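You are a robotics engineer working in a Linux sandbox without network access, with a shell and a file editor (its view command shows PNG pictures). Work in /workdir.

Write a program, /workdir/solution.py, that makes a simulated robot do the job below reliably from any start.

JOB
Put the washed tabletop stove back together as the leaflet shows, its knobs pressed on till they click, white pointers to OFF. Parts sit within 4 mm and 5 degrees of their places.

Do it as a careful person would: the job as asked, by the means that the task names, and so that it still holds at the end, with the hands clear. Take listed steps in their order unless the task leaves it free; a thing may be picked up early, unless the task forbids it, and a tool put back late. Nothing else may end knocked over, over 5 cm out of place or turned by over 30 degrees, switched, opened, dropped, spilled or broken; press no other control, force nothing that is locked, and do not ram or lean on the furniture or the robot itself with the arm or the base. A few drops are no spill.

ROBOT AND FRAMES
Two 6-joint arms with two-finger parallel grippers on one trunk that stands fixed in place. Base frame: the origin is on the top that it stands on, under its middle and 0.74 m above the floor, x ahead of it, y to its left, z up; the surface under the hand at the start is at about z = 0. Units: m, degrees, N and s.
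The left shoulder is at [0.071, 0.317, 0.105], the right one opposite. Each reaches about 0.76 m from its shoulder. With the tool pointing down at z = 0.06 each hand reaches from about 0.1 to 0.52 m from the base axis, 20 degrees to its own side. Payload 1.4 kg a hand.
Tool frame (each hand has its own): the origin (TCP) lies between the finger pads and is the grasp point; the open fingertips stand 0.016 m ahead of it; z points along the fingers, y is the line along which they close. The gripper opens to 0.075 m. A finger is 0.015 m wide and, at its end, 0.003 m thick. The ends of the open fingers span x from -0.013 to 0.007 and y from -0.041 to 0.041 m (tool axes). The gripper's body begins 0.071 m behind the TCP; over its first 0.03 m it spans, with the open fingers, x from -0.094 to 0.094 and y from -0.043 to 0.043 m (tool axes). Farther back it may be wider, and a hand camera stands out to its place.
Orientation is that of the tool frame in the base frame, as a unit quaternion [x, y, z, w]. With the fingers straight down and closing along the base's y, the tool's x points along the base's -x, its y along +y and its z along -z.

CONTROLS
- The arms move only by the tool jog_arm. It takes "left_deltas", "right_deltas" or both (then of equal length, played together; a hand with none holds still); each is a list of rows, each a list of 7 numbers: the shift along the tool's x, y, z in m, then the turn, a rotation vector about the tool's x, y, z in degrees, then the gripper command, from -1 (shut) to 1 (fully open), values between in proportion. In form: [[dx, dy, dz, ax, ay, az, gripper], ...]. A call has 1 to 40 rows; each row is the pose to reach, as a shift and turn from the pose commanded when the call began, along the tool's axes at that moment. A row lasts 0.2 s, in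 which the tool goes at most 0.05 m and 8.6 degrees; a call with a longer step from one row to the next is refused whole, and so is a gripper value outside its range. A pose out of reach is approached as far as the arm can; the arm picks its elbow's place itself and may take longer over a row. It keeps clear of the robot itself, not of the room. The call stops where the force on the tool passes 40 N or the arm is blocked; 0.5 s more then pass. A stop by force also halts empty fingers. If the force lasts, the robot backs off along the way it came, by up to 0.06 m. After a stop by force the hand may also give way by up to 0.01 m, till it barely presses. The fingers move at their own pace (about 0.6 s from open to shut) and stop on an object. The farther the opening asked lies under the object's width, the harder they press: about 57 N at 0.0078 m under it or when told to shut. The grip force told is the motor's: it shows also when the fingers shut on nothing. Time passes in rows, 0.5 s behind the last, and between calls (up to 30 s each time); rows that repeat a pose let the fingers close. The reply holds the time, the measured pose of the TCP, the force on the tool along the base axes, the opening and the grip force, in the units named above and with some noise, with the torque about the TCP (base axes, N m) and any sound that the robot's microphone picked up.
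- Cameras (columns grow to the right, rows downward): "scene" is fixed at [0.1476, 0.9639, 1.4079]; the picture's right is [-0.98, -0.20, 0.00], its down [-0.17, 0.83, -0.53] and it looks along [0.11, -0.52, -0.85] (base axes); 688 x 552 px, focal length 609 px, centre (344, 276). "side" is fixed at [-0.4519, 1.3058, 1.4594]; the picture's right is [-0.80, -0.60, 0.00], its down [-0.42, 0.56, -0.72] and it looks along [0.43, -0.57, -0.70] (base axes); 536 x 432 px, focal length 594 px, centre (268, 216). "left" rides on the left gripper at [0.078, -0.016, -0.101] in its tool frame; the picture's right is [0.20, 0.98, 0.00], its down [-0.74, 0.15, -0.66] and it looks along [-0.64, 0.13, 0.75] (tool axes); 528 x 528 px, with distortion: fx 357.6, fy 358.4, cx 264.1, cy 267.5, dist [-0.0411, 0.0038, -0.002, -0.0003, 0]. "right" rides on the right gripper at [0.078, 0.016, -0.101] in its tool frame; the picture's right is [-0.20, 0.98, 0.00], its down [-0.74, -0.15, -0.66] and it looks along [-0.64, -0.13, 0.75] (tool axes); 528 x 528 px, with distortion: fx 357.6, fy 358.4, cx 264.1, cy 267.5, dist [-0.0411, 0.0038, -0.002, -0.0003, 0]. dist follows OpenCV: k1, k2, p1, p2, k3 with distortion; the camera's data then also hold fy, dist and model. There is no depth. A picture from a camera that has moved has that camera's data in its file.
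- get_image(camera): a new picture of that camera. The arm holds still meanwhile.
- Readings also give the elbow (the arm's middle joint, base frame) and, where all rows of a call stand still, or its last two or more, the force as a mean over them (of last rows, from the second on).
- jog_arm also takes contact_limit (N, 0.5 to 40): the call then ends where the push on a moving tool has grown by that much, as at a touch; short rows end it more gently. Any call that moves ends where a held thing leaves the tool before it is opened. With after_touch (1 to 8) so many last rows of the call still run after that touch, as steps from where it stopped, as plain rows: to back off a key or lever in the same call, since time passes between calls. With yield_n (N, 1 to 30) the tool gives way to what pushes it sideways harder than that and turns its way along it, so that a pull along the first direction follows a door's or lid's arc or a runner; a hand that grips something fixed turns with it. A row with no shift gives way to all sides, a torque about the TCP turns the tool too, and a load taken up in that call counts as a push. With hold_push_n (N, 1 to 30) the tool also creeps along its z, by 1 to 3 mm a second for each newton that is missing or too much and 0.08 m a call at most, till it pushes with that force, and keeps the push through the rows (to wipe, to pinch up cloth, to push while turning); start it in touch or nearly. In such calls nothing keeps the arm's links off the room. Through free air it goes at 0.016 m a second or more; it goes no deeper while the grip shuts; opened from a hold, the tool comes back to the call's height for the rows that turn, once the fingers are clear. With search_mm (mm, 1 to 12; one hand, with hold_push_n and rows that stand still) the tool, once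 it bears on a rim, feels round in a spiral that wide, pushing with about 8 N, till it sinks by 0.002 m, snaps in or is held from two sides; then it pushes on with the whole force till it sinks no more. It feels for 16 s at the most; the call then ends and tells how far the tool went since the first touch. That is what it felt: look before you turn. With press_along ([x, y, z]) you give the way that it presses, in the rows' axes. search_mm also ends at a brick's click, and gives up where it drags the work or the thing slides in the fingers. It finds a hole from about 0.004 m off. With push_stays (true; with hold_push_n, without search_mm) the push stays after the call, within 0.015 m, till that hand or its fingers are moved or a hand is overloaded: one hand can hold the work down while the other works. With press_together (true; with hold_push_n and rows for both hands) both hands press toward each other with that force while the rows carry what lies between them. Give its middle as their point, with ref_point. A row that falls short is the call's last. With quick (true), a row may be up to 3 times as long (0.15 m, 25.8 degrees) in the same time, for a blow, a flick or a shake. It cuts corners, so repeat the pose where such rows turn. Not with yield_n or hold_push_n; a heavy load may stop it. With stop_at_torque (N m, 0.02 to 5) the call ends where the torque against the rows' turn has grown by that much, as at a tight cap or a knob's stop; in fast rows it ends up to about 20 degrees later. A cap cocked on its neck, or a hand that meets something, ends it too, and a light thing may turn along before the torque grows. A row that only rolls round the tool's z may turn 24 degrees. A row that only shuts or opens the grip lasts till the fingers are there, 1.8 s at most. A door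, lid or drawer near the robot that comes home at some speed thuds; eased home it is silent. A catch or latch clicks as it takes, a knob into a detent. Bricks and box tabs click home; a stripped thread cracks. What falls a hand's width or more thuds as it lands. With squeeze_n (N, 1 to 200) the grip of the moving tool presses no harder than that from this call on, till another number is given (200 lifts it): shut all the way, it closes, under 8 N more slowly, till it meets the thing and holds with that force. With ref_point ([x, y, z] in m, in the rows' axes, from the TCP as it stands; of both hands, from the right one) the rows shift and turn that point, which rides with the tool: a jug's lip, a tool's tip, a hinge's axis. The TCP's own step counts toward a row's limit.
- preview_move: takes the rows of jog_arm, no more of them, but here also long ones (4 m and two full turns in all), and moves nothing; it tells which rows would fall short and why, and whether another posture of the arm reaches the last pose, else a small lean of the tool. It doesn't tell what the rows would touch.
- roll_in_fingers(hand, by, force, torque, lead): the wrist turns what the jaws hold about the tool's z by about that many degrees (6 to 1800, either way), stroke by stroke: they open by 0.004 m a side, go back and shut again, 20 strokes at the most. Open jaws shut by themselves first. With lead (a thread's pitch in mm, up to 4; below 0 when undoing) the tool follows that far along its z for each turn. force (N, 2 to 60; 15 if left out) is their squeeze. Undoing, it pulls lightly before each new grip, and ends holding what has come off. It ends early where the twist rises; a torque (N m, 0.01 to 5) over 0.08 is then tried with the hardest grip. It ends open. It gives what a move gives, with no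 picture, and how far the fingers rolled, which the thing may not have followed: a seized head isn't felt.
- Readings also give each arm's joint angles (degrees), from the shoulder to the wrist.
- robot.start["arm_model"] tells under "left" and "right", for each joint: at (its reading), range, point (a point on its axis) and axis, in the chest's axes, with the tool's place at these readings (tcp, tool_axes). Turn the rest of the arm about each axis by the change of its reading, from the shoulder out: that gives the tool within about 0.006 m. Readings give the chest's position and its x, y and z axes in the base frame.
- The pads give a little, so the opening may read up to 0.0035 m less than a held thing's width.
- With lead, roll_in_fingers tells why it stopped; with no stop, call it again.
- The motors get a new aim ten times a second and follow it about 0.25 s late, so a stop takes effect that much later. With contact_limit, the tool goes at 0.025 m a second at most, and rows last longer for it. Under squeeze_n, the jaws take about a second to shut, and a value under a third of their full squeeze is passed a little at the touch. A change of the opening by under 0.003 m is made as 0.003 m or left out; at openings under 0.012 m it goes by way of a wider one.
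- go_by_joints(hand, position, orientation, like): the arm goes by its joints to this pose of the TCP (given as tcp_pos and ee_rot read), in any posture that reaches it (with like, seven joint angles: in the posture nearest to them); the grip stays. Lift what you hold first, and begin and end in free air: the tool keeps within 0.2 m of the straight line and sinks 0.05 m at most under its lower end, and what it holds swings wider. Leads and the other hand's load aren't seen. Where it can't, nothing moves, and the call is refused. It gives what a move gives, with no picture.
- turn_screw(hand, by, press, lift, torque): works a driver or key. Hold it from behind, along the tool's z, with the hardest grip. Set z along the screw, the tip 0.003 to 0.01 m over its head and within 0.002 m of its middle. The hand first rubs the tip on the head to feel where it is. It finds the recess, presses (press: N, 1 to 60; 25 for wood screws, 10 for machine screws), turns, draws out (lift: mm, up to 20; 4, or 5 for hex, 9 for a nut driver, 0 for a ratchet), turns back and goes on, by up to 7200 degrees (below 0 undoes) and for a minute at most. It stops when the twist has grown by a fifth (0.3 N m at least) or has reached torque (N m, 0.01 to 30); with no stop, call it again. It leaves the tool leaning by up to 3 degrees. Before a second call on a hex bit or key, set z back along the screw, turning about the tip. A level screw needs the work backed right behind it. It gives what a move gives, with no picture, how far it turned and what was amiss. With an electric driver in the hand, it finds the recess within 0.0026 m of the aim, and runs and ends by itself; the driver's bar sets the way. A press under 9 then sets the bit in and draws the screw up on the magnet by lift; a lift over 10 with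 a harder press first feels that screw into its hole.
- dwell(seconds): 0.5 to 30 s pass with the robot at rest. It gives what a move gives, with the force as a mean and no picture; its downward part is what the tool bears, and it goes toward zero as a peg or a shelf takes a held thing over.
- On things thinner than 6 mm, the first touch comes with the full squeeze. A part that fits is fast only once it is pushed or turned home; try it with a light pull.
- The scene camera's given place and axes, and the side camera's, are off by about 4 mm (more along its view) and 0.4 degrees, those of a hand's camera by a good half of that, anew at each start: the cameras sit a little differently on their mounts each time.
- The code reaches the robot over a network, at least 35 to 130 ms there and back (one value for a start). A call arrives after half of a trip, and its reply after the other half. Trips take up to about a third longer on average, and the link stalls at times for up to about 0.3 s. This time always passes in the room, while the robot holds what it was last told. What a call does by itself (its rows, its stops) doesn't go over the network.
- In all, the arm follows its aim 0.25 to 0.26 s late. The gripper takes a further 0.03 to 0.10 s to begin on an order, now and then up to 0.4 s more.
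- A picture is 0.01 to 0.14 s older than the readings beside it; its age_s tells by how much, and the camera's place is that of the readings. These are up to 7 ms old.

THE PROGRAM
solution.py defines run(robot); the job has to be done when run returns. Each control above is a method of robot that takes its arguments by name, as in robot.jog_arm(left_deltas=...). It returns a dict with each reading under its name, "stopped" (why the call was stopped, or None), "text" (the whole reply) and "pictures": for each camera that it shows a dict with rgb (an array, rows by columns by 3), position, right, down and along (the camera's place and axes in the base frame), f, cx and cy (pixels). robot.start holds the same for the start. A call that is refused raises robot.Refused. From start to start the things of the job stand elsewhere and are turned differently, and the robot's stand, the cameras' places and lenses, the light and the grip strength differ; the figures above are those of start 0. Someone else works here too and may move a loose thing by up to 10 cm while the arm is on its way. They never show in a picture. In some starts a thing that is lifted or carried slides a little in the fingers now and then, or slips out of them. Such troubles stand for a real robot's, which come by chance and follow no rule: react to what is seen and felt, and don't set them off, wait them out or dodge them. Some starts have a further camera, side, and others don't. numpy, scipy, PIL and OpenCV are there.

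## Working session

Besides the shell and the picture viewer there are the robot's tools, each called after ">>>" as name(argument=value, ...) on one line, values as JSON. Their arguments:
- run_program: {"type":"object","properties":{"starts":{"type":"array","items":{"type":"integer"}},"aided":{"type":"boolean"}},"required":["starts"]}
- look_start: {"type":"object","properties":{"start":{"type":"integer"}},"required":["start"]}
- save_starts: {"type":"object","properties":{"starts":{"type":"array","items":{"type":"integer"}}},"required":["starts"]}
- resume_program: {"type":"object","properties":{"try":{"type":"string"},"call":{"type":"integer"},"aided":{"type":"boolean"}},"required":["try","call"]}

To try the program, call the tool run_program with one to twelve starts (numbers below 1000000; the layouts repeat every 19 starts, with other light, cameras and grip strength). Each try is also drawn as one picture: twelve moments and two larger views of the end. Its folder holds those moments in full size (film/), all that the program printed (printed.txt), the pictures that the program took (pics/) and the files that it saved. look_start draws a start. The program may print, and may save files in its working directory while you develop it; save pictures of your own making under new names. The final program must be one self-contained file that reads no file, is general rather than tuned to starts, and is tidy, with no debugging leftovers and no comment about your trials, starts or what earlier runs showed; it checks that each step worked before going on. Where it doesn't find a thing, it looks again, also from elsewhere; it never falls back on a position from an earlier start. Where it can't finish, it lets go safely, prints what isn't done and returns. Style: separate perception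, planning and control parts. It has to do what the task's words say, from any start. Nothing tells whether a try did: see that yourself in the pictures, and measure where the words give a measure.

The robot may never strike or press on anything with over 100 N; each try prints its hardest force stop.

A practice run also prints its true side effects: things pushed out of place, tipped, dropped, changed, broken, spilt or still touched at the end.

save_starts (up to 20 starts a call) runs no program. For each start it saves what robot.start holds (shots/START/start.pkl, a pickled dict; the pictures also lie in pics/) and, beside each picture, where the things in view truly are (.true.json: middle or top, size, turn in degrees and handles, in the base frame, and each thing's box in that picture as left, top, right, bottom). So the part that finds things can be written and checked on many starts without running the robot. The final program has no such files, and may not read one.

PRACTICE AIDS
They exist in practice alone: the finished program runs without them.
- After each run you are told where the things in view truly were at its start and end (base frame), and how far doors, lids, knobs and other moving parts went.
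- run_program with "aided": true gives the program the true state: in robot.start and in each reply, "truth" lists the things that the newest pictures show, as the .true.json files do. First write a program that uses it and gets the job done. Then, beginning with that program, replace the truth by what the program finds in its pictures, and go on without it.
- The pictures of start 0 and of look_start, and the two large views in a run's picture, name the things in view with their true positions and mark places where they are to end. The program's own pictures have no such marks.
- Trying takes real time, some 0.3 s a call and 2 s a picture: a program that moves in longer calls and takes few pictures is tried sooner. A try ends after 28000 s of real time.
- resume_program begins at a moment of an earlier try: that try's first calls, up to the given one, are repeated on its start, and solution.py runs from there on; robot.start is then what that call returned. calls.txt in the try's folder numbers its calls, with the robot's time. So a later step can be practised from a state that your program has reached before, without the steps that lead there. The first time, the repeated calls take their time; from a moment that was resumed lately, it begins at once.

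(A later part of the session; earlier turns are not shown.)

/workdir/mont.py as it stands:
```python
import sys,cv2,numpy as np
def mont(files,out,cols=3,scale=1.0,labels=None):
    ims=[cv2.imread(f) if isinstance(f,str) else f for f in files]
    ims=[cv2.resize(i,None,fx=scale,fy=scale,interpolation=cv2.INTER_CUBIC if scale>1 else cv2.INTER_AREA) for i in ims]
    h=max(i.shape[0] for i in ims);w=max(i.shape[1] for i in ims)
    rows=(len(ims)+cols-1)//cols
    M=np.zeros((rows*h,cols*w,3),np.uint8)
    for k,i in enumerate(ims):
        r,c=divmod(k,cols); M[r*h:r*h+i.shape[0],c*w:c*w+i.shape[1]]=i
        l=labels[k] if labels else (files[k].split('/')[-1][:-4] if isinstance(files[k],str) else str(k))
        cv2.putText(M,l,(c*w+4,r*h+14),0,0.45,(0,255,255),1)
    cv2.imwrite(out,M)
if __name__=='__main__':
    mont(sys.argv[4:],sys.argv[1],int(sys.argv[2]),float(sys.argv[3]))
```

```bash
cd /workdir; cat src/a_base.py src/e_motion.py src/g_control.py
```

```text
"""Reassemble the tabletop stove with two arms.

Sections: geometry, models, perception, planning, control, task.
Lengths are in metres, angles in radians, poses are 4x4 matrices.
"""
import collections
import contextlib
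import dataclasses
import functools
import itertools

import cv2
import numpy as np
from scipy.spatial.transform import Rotation

cv2.setNumThreads(1)

# ======================================================================
# Geometry
# ======================================================================
MM = 0.001
DEG = np.pi / 180
UP = np.array([0.0, 0.0, 1.0])
SIDE = {"left": 1, "right": -1}


def axis_rotation(axis, angle):
    """Rotation matrices about a coordinate axis; angle may be an array."""
    angle = np.asarray(angle, float)
    i, j = (axis + 1) % 3, (axis + 2) % 3
    rot = np.zeros(angle.shape + (3, 3))
    rot[..., axis, axis] = 1
    rot[..., i, i] = rot[..., j, j] = np.cos(angle)
    rot[..., j, i] = np.sin(angle)
    rot[..., i, j] = -rot[..., j, i]
    return rot


def rot_x(angle):
    return axis_rotation(0, angle)


def rot_y(angle):
    return axis_rotation(1, angle)


def rot_z(angle):
    return axis_rotation(2, angle)


def pose(rot=np.eye(3), pos=(0, 0, 0)):
    rot, pos = np.asarray(rot, float), np.asarray(pos, float)
    out = np.zeros(np.broadcast_shapes(rot.shape[:-2], pos.shape[:-1]) + (4, 4))
    out[..., :3, :3], out[..., :3, 3], out[..., 3, 3] = rot, pos, 1
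    return out


def shift(x=0.0, y=0.0, z=0.0):
    return pose(pos=(x, y, z))


def inv(frame):
    rot = np.swapaxes(frame[..., :3, :3], -1, -2)
    return pose(rot, -(rot @ frame[..., :3, 3:])[..., 0])


def apply(frame, points):
    """Points (n, 3) taken through one pose or through a stack of poses."""
    return np.asarray(points) @ np.swapaxes(frame[..., :3, :3], -1, -2) + (
        frame[:3, 3] if frame.ndim == 2 else frame[..., None, :3, 3])


def from_vector(vector):
    """Pose from a shift and a rotation vector."""
    vector = np.array(vector, float)
    return pose(Rotation.from_rotvec(vector[..., 3:]).as_matrix(), vector[..., :3])


def to_vector(frame):
    turn = Rotation.from_matrix(frame[..., :3, :3]).as_rotvec()
    return np.concatenate([frame[..., :3, 3], turn], -1)


def norm(vectors):
    return np.linalg.norm(vectors, axis=-1)


def unit(vectors):
    return vectors / np.maximum(norm(vectors)[..., None], 1e-12)


def yaw_of(frame):
    return np.arctan2(frame[1, 0] - frame[0, 1], frame[0, 0] + frame[1, 1])


def tilt_of(frame):
    return np.arccos(np.clip(frame[2, 2], -1, 1))


def tool_rotation(yaw, lean):
    """Fingers down, leaning forward by lean towards the compass direction yaw."""
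    return rot_z(yaw) @ rot_y(-np.asarray(lean)) @ np.diag([-1.0, 1.0, -1.0])


class Shape:
    """A union of upright tubes (r_in, r_out, z0, z1) and boxes (yaw, x0, x1, y0, y1, z0, z1)."""

    def __init__(self, tubes=(), boxes=()):
        self.tubes = np.array(tubes, float).reshape(-1, 4) * MM
        boxes = np.array(boxes, float).reshape(-1, 7)
        self.turns = rot_z(boxes[:, 0] * DEG)
        self.low, self.high = boxes[:, 1::2] * MM, boxes[:, 2::2] * MM
        reach = [np.hypot(r, max(abs(a), abs(b))) for _, r, a, b in self.tubes]
        self.reach = max(reach + list(norm(np.maximum(abs(self.low), abs(self.high)))))

    def distance(self, points):
        """Signed distance of the points from the surface."""
        best = np.full(points.shape[:-1], np.inf)
        radial = np.hypot(points[..., 0], points[..., 1])
        for r_in, r_out, z0, z1 in self.tubes:
            a = np.maximum(radial - r_out, r_in - radial) if r_in else radial - r_out
            b = np.maximum(points[..., 2] - z1, z0 - points[..., 2])
            outer = np.hypot(np.maximum(a, 0), np.maximum(b, 0))
            best = np.minimum(best, outer + np.minimum(np.maximum(a, b), 0))
        for turn, low, high in zip(self.turns, self.low, self.high):
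            gap = abs(points @ turn - (low + high) / 2) - (high - low) / 2
            best = np.minimum(best, norm(np.maximum(gap, 0)) + np.minimum(gap.max(-1), 0))
        return best

    def hit(self, eye, rays):
        """For rays eye + t * ray, the first t inside the shape (inf where they miss)."""
        rays = np.where(abs(rays) < 1e-9, 1e-9, rays)
        best = np.full(len(rays), np.inf)
        a = rays[:, 0] ** 2 + rays[:, 1] ** 2
        mid = -(rays[:, :2] @ eye[:2]) / a
        near = mid ** 2 - eye[:2] @ eye[:2] / a
        for r_in, r_out, z0, z1 in self.tubes:
            t0, t1 = (z0 - eye[2]) / rays[:, 2], (z1 - eye[2]) / rays[:, 2]
            outer = np.sqrt(np.maximum(near + r_out ** 2 / a, 0))
            inner = np.sqrt(np.maximum(near + r_in ** 2 / a, 0))
            enter = np.maximum(np.minimum(t0, t1), mid - outer)
            enter = np.where(abs(enter - mid) < inner, mid + inner, enter)
            leave = np.minimum(np.maximum(t0, t1), mid + outer)
            best = np.where((enter < leave) & (leave > 0), np.minimum(best, enter), best)
        for turn, low, high in zip(self.turns, self.low, self.high):
            origin, along = eye @ turn, rays @ turn + 1e-12
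            t0, t1 = (low - origin) / along, (high - origin) / along
            enter, leave = np.minimum(t0, t1).max(1), np.maximum(t0, t1).min(1)
            best = np.where((enter < leave) & (leave > 0), np.minimum(best, enter), best)
        return best

    def edges(self, eye, step, like=None):
        """Points and tangents on all edges, and on the tubes' outlines as seen from eye."""
        like = like or self
        points, tangents = [], []

        def add_line(a, b, length):
            count = max(1, int(length / step))
            points.append(a + np.outer((np.arange(count) + 0.5) / count, b - a))
            tangents.append(np.tile(unit(b - a), (count, 1)))

        for (r_in, r_out, z0, z1), size in zip(self.tubes, like.tubes):
            for radius, nominal in ((r_in, size[0]), (r_out, size[1])):
                if nominal > 0:
                    angle = np.linspace(0, 2 * np.pi, int(2 * np.pi * nominal / step), False)
                    c, s = np.cos(angle), np.sin(angle)
                    for z in (z0, z1) if size[3] - size[2] > 2.5 * MM else (z1,):
                        points.append(np.stack([radius * c, radius * s, 0 * c + z], 1))
                        tangents.append(np.stack([-s, c, 0 * c], 1))
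            spread = np.arccos(min(1.0, r_out / max(norm(eye[:2]), 1e-6)))
            for angle in np.arctan2(eye[1], eye[0]) + np.array([-spread, spread]):
                foot = np.array([r_out * np.cos(angle), r_out * np.sin(angle), z0])
                add_line(foot, foot + UP * (z1 - z0), size[3] - size[2])
        for turn, low, high, size in zip(self.turns, self.low, self.high, like.high - like.low):
            for axis in np.nonzero(size > step)[0]:
                for corner in range(4):
                    a = low.copy()
                    for bit in (0, 1):
                        if corner >> bit & 1:
                            a[(axis + 1 + bit) % 3] = high[(axis + 1 + bit) % 3]
                    b = a.copy()
                    b[axis] = high[axis]
                    add_line(turn @ a, turn @ b, size[axis])
        return np.vstack(points), np.vstack(tangents)


# ======================================================================
# Planning
# ======================================================================
@functools.lru_cache(None)
def hand_spheres(side, opening):
    """Centres in the tool frame and radii that cover fingers, housing and camera."""
    fingers = np.vstack([finger_points(opening, sign, 5) for sign in (1, -1)])
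    housing = [[x, y, -0.088] for x in np.linspace(-0.08, -0.008, 4) for y in (-0.03, 0, 0.03)]
    camera = [[x, y - 0.016 * side, z] for y in (-0.014, 0.014)
              for x, z in ((0.087, -0.09), (0.104, -0.111), (0.067, -0.108), (0.04, -0.115))]
    radii = np.r_[np.clip(-0.12 * fingers[:, 2], 0, None), [0.02] * len(housing), [0.005] * len(camera)]
    return np.vstack([fingers, housing, camera]), radii


def link_spheres(side, q):
    """Centres and radii that cover the arm from the elbow to the back of the hand."""
    tool, points, axes = chain(side, q)
    elbow, pitch, swivel = (points[..., k, :] for k in (2, 3, 4))
    links = [(elbow, pitch, 6), (swivel - 0.07 * axes[..., 4, :], swivel, 2),
             (swivel, tool[..., :3, 3] + tool[..., :3, :3] @ [-0.044, 0, -0.11], 2)]
    centres = [a + (b - a) * k / n for a, b, n in links for k in range(n + 1)]
    return np.stack(centres, -2), np.full(len(centres), 0.042)


def arm_points(side, q):
    """Points spread over a whole arm."""
    tool, joints, _ = chain(side, q)
    return np.vstack([np.linspace(joints[0], joints[2], 4), link_spheres(side, q)[0],
                      apply(tool, hand_spheres(side, FULL_OPENING)[0][::12])])


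def segment_distance(points, a, b):
    along, offset = (b - a)[:, None], points - a[:, None]
    share = np.clip((offset * along).sum(-1) / (along * along).sum(-1), 0, 1)
    return norm(offset - share[..., None] * along)


def own_gap(side, q, opening):
    """How much nearer the robot would let the hand come to its own upper arm and foot."""
    tool, joints, _ = chain(side, q)
    centres, radii = hand_spheres(side, round(opening, 3))
    points, is_camera = apply(tool, centres), centres[:, 0] > 0.03
    upper_arm = segment_distance(points, joints[:, 1], joints[:, 2]) - np.where(is_camera, 0.037, 0.047)
    return (np.minimum(upper_arm, FOOT.distance(points - arm_base(side)) - 0.026) - radii).min(1)


@dataclasses.dataclass
class Space:
    """The room that one arm has: floor, fixed and loose bodies, the other arm and its own links."""
    model: ArmModel
    bodies: list
    other_arm: np.ndarray
    floor: float
    tried: list = ()        # tool poses that have led to setbacks
    leeway: float = 0.0     # how much nearer to itself the robot is asked to go; it stops by itself if it can't

    def gaps(self, points, radii, far=0.04):
        """Distance of each sphere from the nearest body, up to far."""
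        gaps = np.full(points.shape[:-1], far) + radii
        low, high = points.min((0, 1)) - 0.09, points.max((0, 1)) + 0.09
        for shape, frame in self.bodies:
            if norm(frame[:3, 3] - np.clip(frame[:3, 3], low, high)) < shape.reach:
                near = ((points - frame[:3, 3]) ** 2).sum(-1) < (shape.reach + far + radii) ** 2
                gaps[near] = np.minimum(gaps[near], shape.distance(apply(inv(frame), points[near])))
        return gaps - radii

    def distances(self, q, opening, load=None):
        """For each posture, how near arm, hand and load (points in the tool frame) come to
        any body, and the height of their lowest point."""
        q = np.atleast_2d(q)
        points, radii = hand_spheres(self.model.side, round(opening, 3))
        if load is not None:
            points, radii = np.vstack([points, load]), np.r_[radii, np.zeros(len(load))]
        points = apply(self.model.tool(q), points)
        own = own_gap(self.model.side, q, opening) + self.leeway
        if load is not None:
            joints = apply(self.model.base, chain(self.model.side, q)[1])
            own = np.minimum.reduce([own] + [
                segment_distance(points[:, -len(load):], joints[:, k], joints[:, k + 1]).min(1) - 0.04 for k in (1, 2)])
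        links, link_radii = link_spheres(self.model.side, q)
        coarse = np.concatenate([points[:, ::12], links], 1)
        apart = norm(coarse[:, :, None] - self.other_arm).min((1, 2)) - 0.1
        points, radii = np.concatenate([points, links], 1), np.r_[radii, link_radii]
        return np.minimum.reduce([self.gaps(points, radii).min(1), apart, own]), (points[..., 2] - radii).min(1)

    def clearance(self, q, opening, load=None):
        gap, lowest = self.distances(q, opening, load)
        return np.minimum(gap, lowest - self.floor)

    def route(self, start, goal, opening, load=None):
        """Postures from start to goal that keep as clear of everything as can be, or None."""
        ramp = 0.25 * np.linspace(0, 1, 33)
        ends = self.distances([start, goal], opening, load)
        wanted = [np.minimum(most, np.minimum(first + ramp, last + ramp[::-1]))
                  for most, (first, last) in zip((0.025, self.floor + 0.025), ends)]
        best = np.inf, None
        for path in detours(start, goal):
            if (joint_room(path).min() < min(0, joint_room(path[[0, -1]]).min()) - DEG
                    or path[:, 2].min() < min(start[2], goal[2], 55 * DEG) - DEG):
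                continue
            gap, lowest = self.distances(path, opening, load)
            short = (max((wanted[0] - gap).max(), 0.5 * (wanted[1] - lowest).max())
                     + 10 * max((np.minimum(wanted[0], 0) - gap).max(), 0))
            detour = (abs(np.diff(path, axis=0)).sum(0) - abs(goal - start)).max()
            best = min(best, (short + 0.005 * detour, path), key=lambda option: option[0])
            if short < 0.003:
                break
        return best[1]


def detours(start, goal):
    """Paths between two postures: straight in the joints, then arched, then bent more and more at random."""
    even = np.linspace(0, 1, 33)[:, None]
    share = even - 0.7 * np.sin(2 * np.pi * even) / (2 * np.pi)
    plateau = np.sin(np.pi / 2 * np.clip(np.minimum(share, 1 - share) / 0.3, 0, 1))

    def bent(arch, dwell, bulge=0.0):
        across = np.clip((share - dwell) / (1 - 2 * dwell), 0, 1)
        path = start + (goal - start) * across + bulge * np.sin(np.pi * across)
        rise = arch * DEG * plateau[:, 0]
        path[:, 1] -= rise
        path[:, 3] += np.clip(JOINT_HIGH[3] - 2 * DEG - path[:, 3], -90, rise)
        return path

    for arch, dwell in ((0, 0), (3, 0), (6, 0), (6, 0.2), (12, 0), (12, 0.2), (20, 0), (20, 0.25), (32, 0.25)):
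        yield bent(arch, dwell)
    dice = np.random.default_rng(0)
    for size in np.linspace(0.3, 1.3, 160):
        turret, fold, swivel, roll = dice.normal(0, [15, 20, 10, 25]) * DEG * size
        yield bent(dice.uniform(0, 30) * size, dice.uniform(0.05, 0.3),
                   np.array([turret, -fold, fold, 0, swivel, roll]))


def parking(space):
    """A folded posture, turned as far away from the other arm as there is room for."""
    q = np.array([[heading * space.model.side, -8, 94, 78, 0, 0] for heading in range(75, 0, -10)]) * DEG
    return q[np.argmax(np.minimum(space.clearance(q, FULL_OPENING), 0.04))]


def viewpoints(model, target, distances):
    """Postures from which the hand's camera has the target in the free part of its picture."""
    heading = np.arctan2(*(target - arm_base(model.side))[1::-1])
    yaw, lean, distance = (grid.ravel() for grid in np.meshgrid(
        heading + np.arange(-90, 91, 18) * DEG, np.arange(-30, 51, 8) * DEG, distances))
    rot = tool_rotation(yaw, lean)
    ray = rot @ model.mount[:3, :3] @ unit(np.array([0, -0.42, 1]))
    q, room = model.joints(pose(rot, target - ray * distance[:, None] - rot @ model.mount[:3, 3]))
    return q[room > 4 * DEG]


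def overviews(model):
    """Postures that hold the camera high over the arm's whole working area."""
    heading, reach, height, lean, turn = (grid.ravel() for grid in np.meshgrid(
        np.arange(-100, 101, 12.5) * DEG, [0.16, 0.24, 0.32, 0.4, 0.48], [0.13, 0.19, 0.25],
        np.arange(-20, 41, 10) * DEG, np.array([-70, 0, 70]) * DEG))
    place = np.c_[reach * np.cos(heading), reach * np.sin(heading), height] + arm_base(model.side) * [1, 1, 0]
    q, room = model.joints(pose(tool_rotation(heading + turn, lean), place))
    return q[room > 4 * DEG]


def coverage(model, lens, q, points, margin, farthest, screens=()):
    """For each posture, which points its picture would show well enough, past the bodies that screen them."""
    camera = model.tool(q) @ model.mount
    rays = points - camera[:, None, :3, 3]
    steep = -unit(rays)[..., 2] > np.cos(60 * DEG)
    shown = lens.shows(apply(inv(camera), points), margin) & steep & (norm(rays) < farthest)
    for eye, row in zip(camera[:, :3, 3], shown) if screens else ():
        row[row] = unhidden(eye, points[row], screens)
    return shown


def first_clear(space, q, costs, opening, least=0.02):
    """The cheapest of the postures that keeps its distance from everything, or None."""
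    order = np.argsort(costs)[:np.isfinite(costs).sum()]
    for k in range(0, len(order), 20):
        batch = order[k:k + 20]
        clear = space.clearance(q[batch], opening) > least
        if clear.any():
            return q[batch[clear.argmax()]]
    return None


# ======================================================================
# Control
# ======================================================================
class Setback(Exception):
    """A step didn't work; the caller may look again and repeat it."""


@contextlib.contextmanager
def going_on():
    """Tell of a setback, and go on behind the block."""
    try:
        yield
    except Setback as setback:
        print("Setback:", setback)


def read_pose(reply, name):
    return pose(Rotation.from_quat(reply[name + "_ee_rot"]).as_matrix(), reply[name + "_tcp_pos"])


def posture_of(reply, name):
    side = SIDE[name]
    j = np.array(reply[name + "_joint angles"]) * DEG
    rough = np.array([-side * j[0], j[1], j[3], j[4], -side * (j[5] - np.pi / 2), -side * j[6]])
    fine = inverse(side, read_pose(reply, name))
    return fine if abs(fine - rough).max() < 0.4 * DEG else rough


class Arm:
    """One arm's readings and commands, in the joint angles that its motors read."""
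    LAG = np.array([0.25, 0.55, 0.5, 0.55, 0.4, 0.35]) * DEG     # how far friction keeps a joint behind
    RUN_IN = 1.2 * DEG                                            # how far it must go to lag that steadily

    def __init__(self, robot, name):
        self.robot, self.name, self.side = robot, name, SIDE[name]
        self.clicked = False
        self.read(robot.start)
        self.aim = forward(self.side, self.q)
        self.aim_known = False
        self.opening = FULL_OPENING
        self.bias = np.zeros(6)
        self.command = self.q
        self.burden = None      # the guard's centre in the tool frame, while the arm bears it

    def read(self, reply):
        self.reply = reply
        self.q = posture_of(reply, self.name)
        self.width = reply[self.name + "_gripper_width"]
        self.clicked |= any(sound in str(reply.get("heard")) for sound in ("snap", "click"))

    def play(self, poses, openings=None, **options):
        """Send poses as rows of one call; returns why it was cut short, or None."""
        openings = np.full(len(poses), self.opening) if openings is None else openings
        steps = to_vector(inv(self.aim) @ np.asarray(poses)) * ([1] * 3 + [1 / DEG] * 3)
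        rows = np.c_[steps, 2 * openings / FULL_OPENING - 1]
        try:
            self.read(self.robot.jog_arm(**{self.name + "_deltas": rows.tolist()}, **options))
        except self.robot.Refused as refusal:
            raise Setback("a move was refused: %s" % refusal) from refusal
        self.aim = poses[-1]
        trouble = self.reply["stopped"] or ("out of reach" if "out of reach" in self.reply["text"] else None)
        if trouble or "hold_push_n" in options:
            self.aim, self.aim_known = forward(self.side, self.q), False
        return trouble

    def run(self, postures, **options):
        """Go through postures, a row each, with rows added where a step would be too long."""
        poses, self.command = [self.aim], postures[-1]
        if self.burden is not None:
            postures = postures - sag(self.side, postures, self.burden)
        for target in forward(self.side, np.clip(postures, JOINT_LOW, JOINT_HIGH)):
            origin, step = poses[-1], to_vector(inv(poses[-1]) @ target)
            count = int(max(norm(step[:3]) / 0.046, norm(step[3:]) / (8 * DEG))) + 1
            poses += [origin @ from_vector(step * (k + 1) / count) for k in range(count)]
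        for k in range(1, len(poses), 40):
            stopped = self.play(poses[k:k + 40], **options)
            if stopped:
                return stopped
        return None

    def travel(self, path, speed=1.0):
        """Follow a path of postures, starting and ending gently."""
        places = forward(self.side, path)
        steps = to_vector(inv(places[:-1]) @ places[1:])
        length = np.r_[0, np.cumsum(np.maximum.reduce([
            norm(steps[:, :3]) / 0.04, norm(steps[:, 3:]) / (7 * DEG),
            abs(np.diff(path, axis=0)).max(1) / (8 * DEG)]) + 1e-6)]
        count = int(length[-1] / speed) + 4
        pace = np.minimum(np.minimum(np.arange(1, count + 1), np.arange(count, 0, -1)), 4)
        marks = np.cumsum(pace) / pace.sum() * length[-1]
        rows = np.stack([np.interp(marks, length, column) for column in path.T], 1)
        self.must(self.run(np.vstack([rows, rows[-1:]])))

    def rehearse(self, path, gate, tolerance):
        """Rows that follow a path exactly from its row number gate on, in spite of friction and sag.

        The arm runs up to the gate until it arrives within the tolerance, and ends at the first row.
        """
        way = np.where(path[-1] >= path[gate], 1, -1)
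        fade = np.clip(1 - np.arange(len(path)) / (gate - 1), 0, 1)[:, None]
        lacking = np.maximum(self.RUN_IN - (path[gate - 1] - path[0]) * way, 0)
        rows = path + way * (self.LAG - lacking * fade)
        rows = np.vstack([rows[0] - 2 * way * self.LAG, rows])
        self.bias = np.zeros(6)
        for attempt in range(4):
            self.must(self.run(np.vstack([rows[:1], rows[:gate + 2], rows[gate + 1]]) + self.bias))
            miss = to_vector(inv(forward(self.side, path[gate])) @ forward(self.side, self.q))
            back = rows[gate::-2] + self.bias
            self.bias += (path[gate] - self.q) * (1 if attempt == 0 else 0.7)
            self.must(self.run(np.vstack([back, rows[0] + self.bias])))
            if norm(miss[:3]) + 0.03 * norm(miss[3:]) < tolerance:
                break
        return rows + self.bias

    def follow(self, path):
        """Go along a short path as far as the arm reaches, each joint led by its lag."""
        lead = np.sign(np.gradient(path, axis=0)) * self.LAG
        trouble = self.run((path + lead + self.bias)[np.r_[:len(path), -1]])
        self.must(trouble != "out of reach" and trouble)

    def stroke(self, before, q, lead):
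        """Go straight from one posture to the next, aiming ahead of it by a lead and by each joint's lag."""
        self.must(self.run(np.linspace(self.command, q + np.sign(q - before) * self.LAG + lead, 5)[1:]))

    def creep(self, path, free):
        """Go through postures one by one. The first free ones touch nothing, and teach how far the joints trail."""
        lead = self.command - self.q
        for k, (before, q) in enumerate(zip([self.q, *path], path)):
            self.stroke(before, q, lead)
            lead += 0.7 * (q - self.q) * (k < free)

    def press(self, down, force):
        """Push straight along a direction in the tool frame, then ease off."""
        self.play([self.aim] * 12, hold_push_n=force, press_along=list(down))
        print("   press", self.reply["stopped"], self.reply.get("heard"))
        self.rezero()

    def feel_round(self, down, reach):
        """Push gently along a direction in the tool frame, circling until the load sinks in; then ease off."""
        self.play([self.aim] * 6, hold_push_n=6, search_mm=reach / MM, press_along=list(down))
        print("   feel", self.reply["stopped"], self.reply.get("heard"))
        self.rezero()

    def must(self, trouble):
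        if trouble:
            raise Setback("the %s arm was held up: %s" % (self.name, trouble))

    def grip(self, opening):
        self.opening = float(np.clip(opening, 0, FULL_OPENING))
        if self.play([self.aim] * 4):
            self.play([self.aim] * 4)

    def shut(self, width):
        """Grip something of a width, in small steps so that the first finger there doesn't flick it away."""
        openings = np.repeat(np.arange(self.opening, max(width - 0.007, 0.012), -0.004), 2)
        self.play([self.aim] * len(openings), openings)
        self.grip(0)

    def open_wide(self):
        if self.opening < FULL_OPENING:
            self.grip(FULL_OPENING)

    def holds(self, width, slack=0.004):
        """Whether the shut fingers have something of about this width between them."""
        return self.opening == 0 and self.width > 0.0008 and abs(self.width - width) < slack

    def rezero(self):
        """Command the pose that the arm has. That ends a push, and makes the command known again after a stop."""
        here = forward(self.side, self.q)
        try:
            self.read(self.robot.go_by_joints(
                hand=self.name, position=here[:3, 3].tolist(),
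                orientation=Rotation.from_matrix(here[:3, :3]).as_quat().tolist(),
                like=list(self.reply[self.name + "_joint angles"])))
        except self.robot.Refused:
            return
        self.aim, self.aim_known = here, True
```

```bash
cd /workdir; cat lib.py t.py only_pick.py; diff -r src src_032 | head -120; ls runs | tail -30
```

```text
import glob,sys,os,pickle,json,time
for _f in sorted(glob.glob('/workdir/src/[a-z]_*.py')): exec(compile(open(_f).read(),_f,'exec'))
from mont import mont
np.set_printoptions(precision=2,suppress=True,linewidth=180)
def bgr(a): return np.ascontiguousarray(a[...,::-1]).astype('u1')
def overlay(v,items,ctr=None,half=70,z=3,gam=0.75,col=(0,255,0),step=0.002):
    if ctr is None: x0=y0=0; size=tuple(int(k*z) for k in v.lens.size)
    else: x0,y0=(np.round(v.project(np.array(ctr)))-half).astype(int); size=(int(2*half*z),)*2
    A=np.array([[z,0,-(x0-0.5)*z-0.5],[0,z,-(y0-0.5)*z-0.5]],float)
    im=cv2.warpAffine(bgr((v.rgb/255.)**gam*255),A,size,flags=cv2.INTER_CUBIC)
    for it in items:
        P,_=visible_edges(v,it[0],it[1],step)
        for p in v.project(P)@A[:,:2].T+A[:,2]: cv2.circle(im,tuple(np.round(p).astype(int)),1 if z>1.5 else 0,it[2] if len(it)>2 else col,-1)
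    return im
def read_pose(d,h): return pose(Rotation.from_quat(d[h+'_ee_rot']).as_matrix(),d[h+'_tcp_pos'])
def oldlog(run):
    L=pickle.load(open(f'/workdir/runs/{run}/log.pkl','rb')); out=[]
    mounts={h:inv(read_pose(L[0],h))@camera_pose(L[0]['pics'][h]) for h in SIDE}
    for d in L:
        if 'left_tcp_pos' in d: last=d
        if d['kind']=='pic' and d['cam'] in SIDE:
            h=d['cam']; out.append((h,inverse(SIDE[h],read_pose(last,h)),d['pics'][h],last[h+'_gripper_width']))
    return L[0],mounts,out
def readlog(run):
    out=[]
    with open(glob.glob(f'/workdir/runs/{run}*')[0]+'/log.pk','rb') as f:
        while True:
            try: out.append(pickle.load(f))
            except Exception: return out
def decode(p): return {**p,'rgb':cv2.imdecode(p['rgb'],1)}
def truth_things(ts):
    out=[]
    for t in ts:
        for k in KINDS:
            if k.name in t['name']:
                yaw=(t['yaw']+(90 if k in(KNOB,GUARD) else 0))*DEG; th=Thing(k,pose(rot_z(yaw),np.array(t['centre'])-UP*k.height/2)); th.tilt=t['tilt']; out.append(th)
    return out
def shot(i):
    s=pickle.load(open(f'/workdir/shots/{i}/start.pkl','rb')); ts={}
    for f in glob.glob(f'/workdir/shots/{i}/pics/*.true.json'):
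        for t in json.load(open(f))['things']: ts[t['name'],tuple(t['centre'])]=t
    return s,list(ts.values())
def true_stove(ts):
    t=[t for t in ts if 'tabletop stove' in t['name']][0]; return pose(rot_z((t['yaw']+90)*DEG),[*t['centre'][:2],PLATE_HEIGHT])@shift(-0.007)
def dataset(run):
    L=readlog(run); cal=[e[2] for e in L if e[0]=='note' and e[1]=='cal'][0]; V=[]; ts={}
    for e in L:
        if e[0]=='get_image' or e[0]=='start':
            for t in e[2].get('truth',[]): ts[t['name'],tuple(t['centre'])]=t
        if e[0]=='get_image': last=e[2]
        if e[0]=='note' and e[1]=='view':
            n=e[2]; h=n['arm']; p=decode(last['pictures'][h]); m=ArmModel(SIDE[h],cal['mounts'][h],cal['errors'][h])
            v=View(p,Lens(p,m.mount,n['width']),n['frame']); v.tag=n['tag']; v.arm=h; V.append(v)
    ts=list(ts.values()); fix=cal['stove']@inv(true_stove(ts)); th=truth_things(ts)
    for t in th: t.frame=(fix if run.startswith('008') else shift(*(cal['stove']-true_stove(ts))[:3,3]))@t.frame
    return cal,V,th
RUNS=['008_start3']+[f'009_start{i}' for i in (39,40,42,43,47,53)]
def runviews(run):
    L=readlog(run); V=[]; s=L[0][2]
    for e in L:
        if e[0]=='get_image': last=e[2]
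        if e[0]=='note' and e[1]=='view':
            n=e[2]; h=n['arm']; p=decode(last['pictures'][h]); v=View(p,Lens(p,n['mount'],n['width']),n['frame']); v.note=n; v.n=n['n']; v.tag=n['tag']; v.arm=h; v.truth=last.get('truth'); V.append(v)
    return L,V
KN={k.name:k for k in KINDS}
def believed(v): return [Thing(KN[k],f,seat=s) for k,f,s in v.note['things']]
def showviews(spec,z=0.75,cols=4,out='v/a.png'):
    ims=[]
    for run,ns in spec:
        L,V=runviews(run)
        for n in ns:
            v=min(V,key=lambda v:abs(v.n-n)); im=overlay(v,[(t.kind.shape,t.frame) for t in believed(v)],z=z,step=0.004)
            cv2.putText(im,f'{run[-2:]}:{v.n} {v.tag}',(20,14),0,0.45,(0,255,255),1); ims.append(im)
    mont(ims,out,cols)
def model_from(V,h):
    """arm errors refitted from logged (q, tool) pairs"""
    from scipy.optimize import least_squares
    vs=[v for v in V if v.arm==h][-12:]; q=np.array([v.q for v in vs]); T=np.array([v.note['tool'] for v in vs])
    def f(e):
        g=to_vector(inv(ArmModel(SIDE[h],vs[0].note['mount'],e).tool(q))@T); return np.r_[(g/([0.0005]*3+[0.002]*3)).ravel(),(e-ArmModel.USUAL)/ArmModel.SPREAD]
    return ArmModel(SIDE[h],vs[0].note['mount'],least_squares(f,ArmModel.USUAL,x_scale=ArmModel.SPREAD).x)
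_rv=runviews
def runviews(run):
    L,V=_rv(run); last=L[0][2]; Q={}; n=0
    for e in L:
        if e[0] not in('note','start','refused'):
            n+=1
            if 'left_tcp_pos' in e[2]: last=e[2]
            Q[n]=last
    for v in V: v.reply=Q[v.n]; v.q=posture_of(v.reply,v.arm)
    return L,V
def mkview(t):
    l=Lens.__new__(Lens); l.__dict__=t[1]; return View({'rgb':t[0]},l,t[2])

def scatter(panels,path='v/a.png',size=480):
    ims=[]
    for x,y,c,title in panels:
        im=np.full((size,size,3),255,np.uint8); x,y=np.array(x,float),np.array(y,float)
        lo=np.floor(np.array([x.min(),y.min()])/10)*10; hi=np.ceil(np.array([x.max(),y.max()])/10)*10
        f=lambda a,b:(int(30+(a-lo[0])/(hi[0]-lo[0])*(size-40)),int(size-20-(b-lo[1])/(hi[1]-lo[1])*(size-40)))
        st=10 if (hi-lo).max()<=120 else 20
        for g in np.arange(lo[0],hi[0]+1,st): cv2.line(im,f(g,lo[1]),f(g,hi[1]),(225,)*3); cv2.putText(im,'%d'%g,(f(g,0)[0]-8,size-6),0,0.3,(0,0,0))
        for g in np.arange(lo[1],hi[1]+1,st): cv2.line(im,f(lo[0],g),f(hi[0],g),(225,)*3); cv2.putText(im,'%d'%g,(2,f(0,g)[1]+3),0,0.3,(0,0,0))
        for a,b,k in zip(x,y,c): cv2.circle(im,f(a,b),2,[(255,0,0),(0,160,0),(0,0,255),(0,160,200),(200,0,200)][int(k)%5],-1)
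        cv2.putText(im,title,(40,12),0,0.4,(0,0,0)); ims.append(im)
    cv2.imwrite(path,np.hstack(ims))
from lib import *
ims=[]
for f in ('525','526','530'):
  for run,n,kn,vt,P,st in pickle.load(open(f'top_{f}.pkl','rb'))[:7]:
        v=mkview(vt); kind=KN[kn]; covers=fixtures(st,NEAREST_LEAFLET)[:1]
        S=[p for p in seeds(v,kind.family,TABLE_LEVEL,covers)[:4] if norm((p-P)[:2])<0.05]
        if not S: print(run,n,'no seed'); ims.append(overlay(v,[],P,half=55,z=2))
        for p in S:
            t0=time.time(); up=fit_fallen(v,kind,shift(*p),covers); t1=time.time(); ly=as_it_lies(v,Thing(kind,shift(*p)),TABLE_LEVEL,covers)
            print(len(ims),run,n,'up %.2f rated %.2f tilt %.0f'%(up.score,rated(v,kind,up.frame,covers).score,tilt_of(up.frame)/DEG),'| toppled %.2f tilt %.0f'%(ly.score,tilt_of(ly.frame)/DEG),(ly.middle*1e3).round(),ly.frame[:3,2],'%.1f %.1f s'%(t1-t0,time.time()-t1),flush=True)
            ims.append(overlay(v,[(kind.shape,ly.frame)],ly.middle,half=55,z=2))
mont(ims,'v/a.png',8)
_prep=Assembly.prepare
def _prepare(self):
    global _STEPS
    _prep(self); w=self.shop
    near=[t for t in w.things if t.kind is KNOB and norm((t.middle-arm_base(1))[:2])<0.15]
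    _STEPS=[[KNOB]] if near and w.stove[0,3]<0.29 else [RINGS]
Assembly.prepare=_prepare
diff -r src/b_models.py src_032/b_models.py
212,216d211
<     def waist(self):
<         """The middle of its first tube."""
<         return UP * self.shape.tubes[0, 2:].mean()
< 
<     @property
219c214
<         r_in, r_out, _, top = self.shape.tubes[0]
---
>         r_in, r_out, bottom, top = self.shape.tubes[0]
221c216
<         return rot_z(np.arange(16) * np.pi / 8) @ [radius, 0, self.waist[2] if self.family == "ring" else top]
---
>         return rot_z(np.arange(16) * np.pi / 8) @ [radius, 0, (bottom + top) / 2 if self.family == "ring" else top]
247d241
< TOPPLED = 60 * DEG      # a part that is tilted more than this lies on its side or upside down
270,273d263
< 
<     @property
<     def toppled(self):
<         return tilt_of(self.frame) > TOPPLED
diff -r src/d_parts.py src_032/d_parts.py
18,20d17
< # The ways in which a part that has toppled comes to rest.
< STANCES = {"ring": [rot_x(90 * DEG)],
<            "knob": [rot_y(93 * DEG), rot_y(-93 * DEG), rot_x(124 * DEG), rot_x(180 * DEG)]}
98c95
<     if kind in GAPS and tilt_of(frame) < TOPPLED:
---
>     if kind in GAPS:
220c217
<     return ((facing or thing.toppled) and thing.score > LEAST_SCORE[family]
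---
>     return (facing and thing.score > LEAST_SCORE[family]
264,310d260
< 
< 
< def fit_toppled(view, kind, middle, level, covers):
<     """A ring or knob that has toppled onto a level, and is seen in line with a point."""
<     starts, ray = [], middle - view.eye
<     for stance, heading in itertools.product(STANCES[kind.family], np.arange(0, 360, 15) * DEG):
<         frame = pose(rot_z(heading) @ stance) @ shift(z=-kind.height / 2)
<         height = level - apply(frame, outline(kind))[:, 2].min()
<         starts.append(shift(*view.eye + ray * (height - view.eye[2]) / ray[2]) @ frame)
<     spread = [0.008] * 3 + [0.15] * 3
<     trials = [fit(match_outline, view, kind, start, spread, (8, 4), covers) for start in starts]
<     trials.sort(key=lambda frame: -agreement(match_part, view, kind, frame, covers, 2))
<     fits = [track(view, kind, frame, spread, covers, 5) for frame in trials[:6]]
<     return max((rated(view, kind, thing.frame, covers) for thing in fits), key=lambda thing: thing.score)
< 
< 
< def slot_contrast(view, kind, frame):
<     """How clearly a ring's wall shows slots where a pose has them."""
<     outwards = rot_z(np.arange(0, 360, 2) * DEG)[:, :, 0]
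<     points = apply(frame, outwards * kind.radius + 0.0115 * UP)
<     shown = ((unit(view.eye - points) * (outwards @ frame[:3, :3].T)).sum(1) > 0.25) & view.shows(points, 1)
<     dark = hue_at(view, "dark", points)
<     return abs(dark - (np.roll(dark, 3) + np.roll(dark, -3)) / 2)[shown].sum() / (shown.sum() + 10)
< 
< 
< def spigot_contrast(view, kind, frame):
<     """How clearly the picture shows a cover's spigot where a pose has it."""
<     edges = visible_edges(view, Shape(kind.shape.tubes[1] / MM), frame, 0.0015, [(kind.shape, frame)])
<     if len(edges[0]) < 10:
<         return 0.0
<     dark, _ = profiles(view, *edges, 2.5, hues(view)["dark"])
<     return np.median(abs(dark[:, 4:] - dark[:, :-4]).max(1))
< 
< 
< def as_it_lies(view, thing, level, covers):
<     """A part that was fitted as if it were upright, or the same one toppled if that explains the picture better."""
<     kind = thing.kind
<     if kind.family in STANCES:
<         lying = fit_toppled(view, kind, thing.middle, level, covers)
<         if lying.toppled and lying.score > rated(view, kind, thing.frame, covers).score + 0.05:
<             thing = lying
<     over = thing.frame @ shift(*2 * kind.waist) @ pose(rot_x(np.pi))
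<     if kind in RINGS:
<         upside_down = slot_contrast(view, kind, over) > 1.3 * slot_contrast(view, kind, thing.frame) + 0.01
<     else:
<         upside_down = kind in COVERS and spigot_contrast(view, kind, over) > 0.1
<     return dataclasses.replace(thing, frame=over) if upside_down else thing
030_start504
030_start505
030_start506
030_start507
030_start508
030_start509
030_start510
030_start511
031_start512
031_start513
031_start514
031_start515
031_start516
031_start517
031_start518
031_start519
031_start520
031_start521
031_start522
031_start523
032_start515
032_start517
032_start524
032_start525
032_start526
032_start527
032_start528
032_start529
032_start530
032_start531
```

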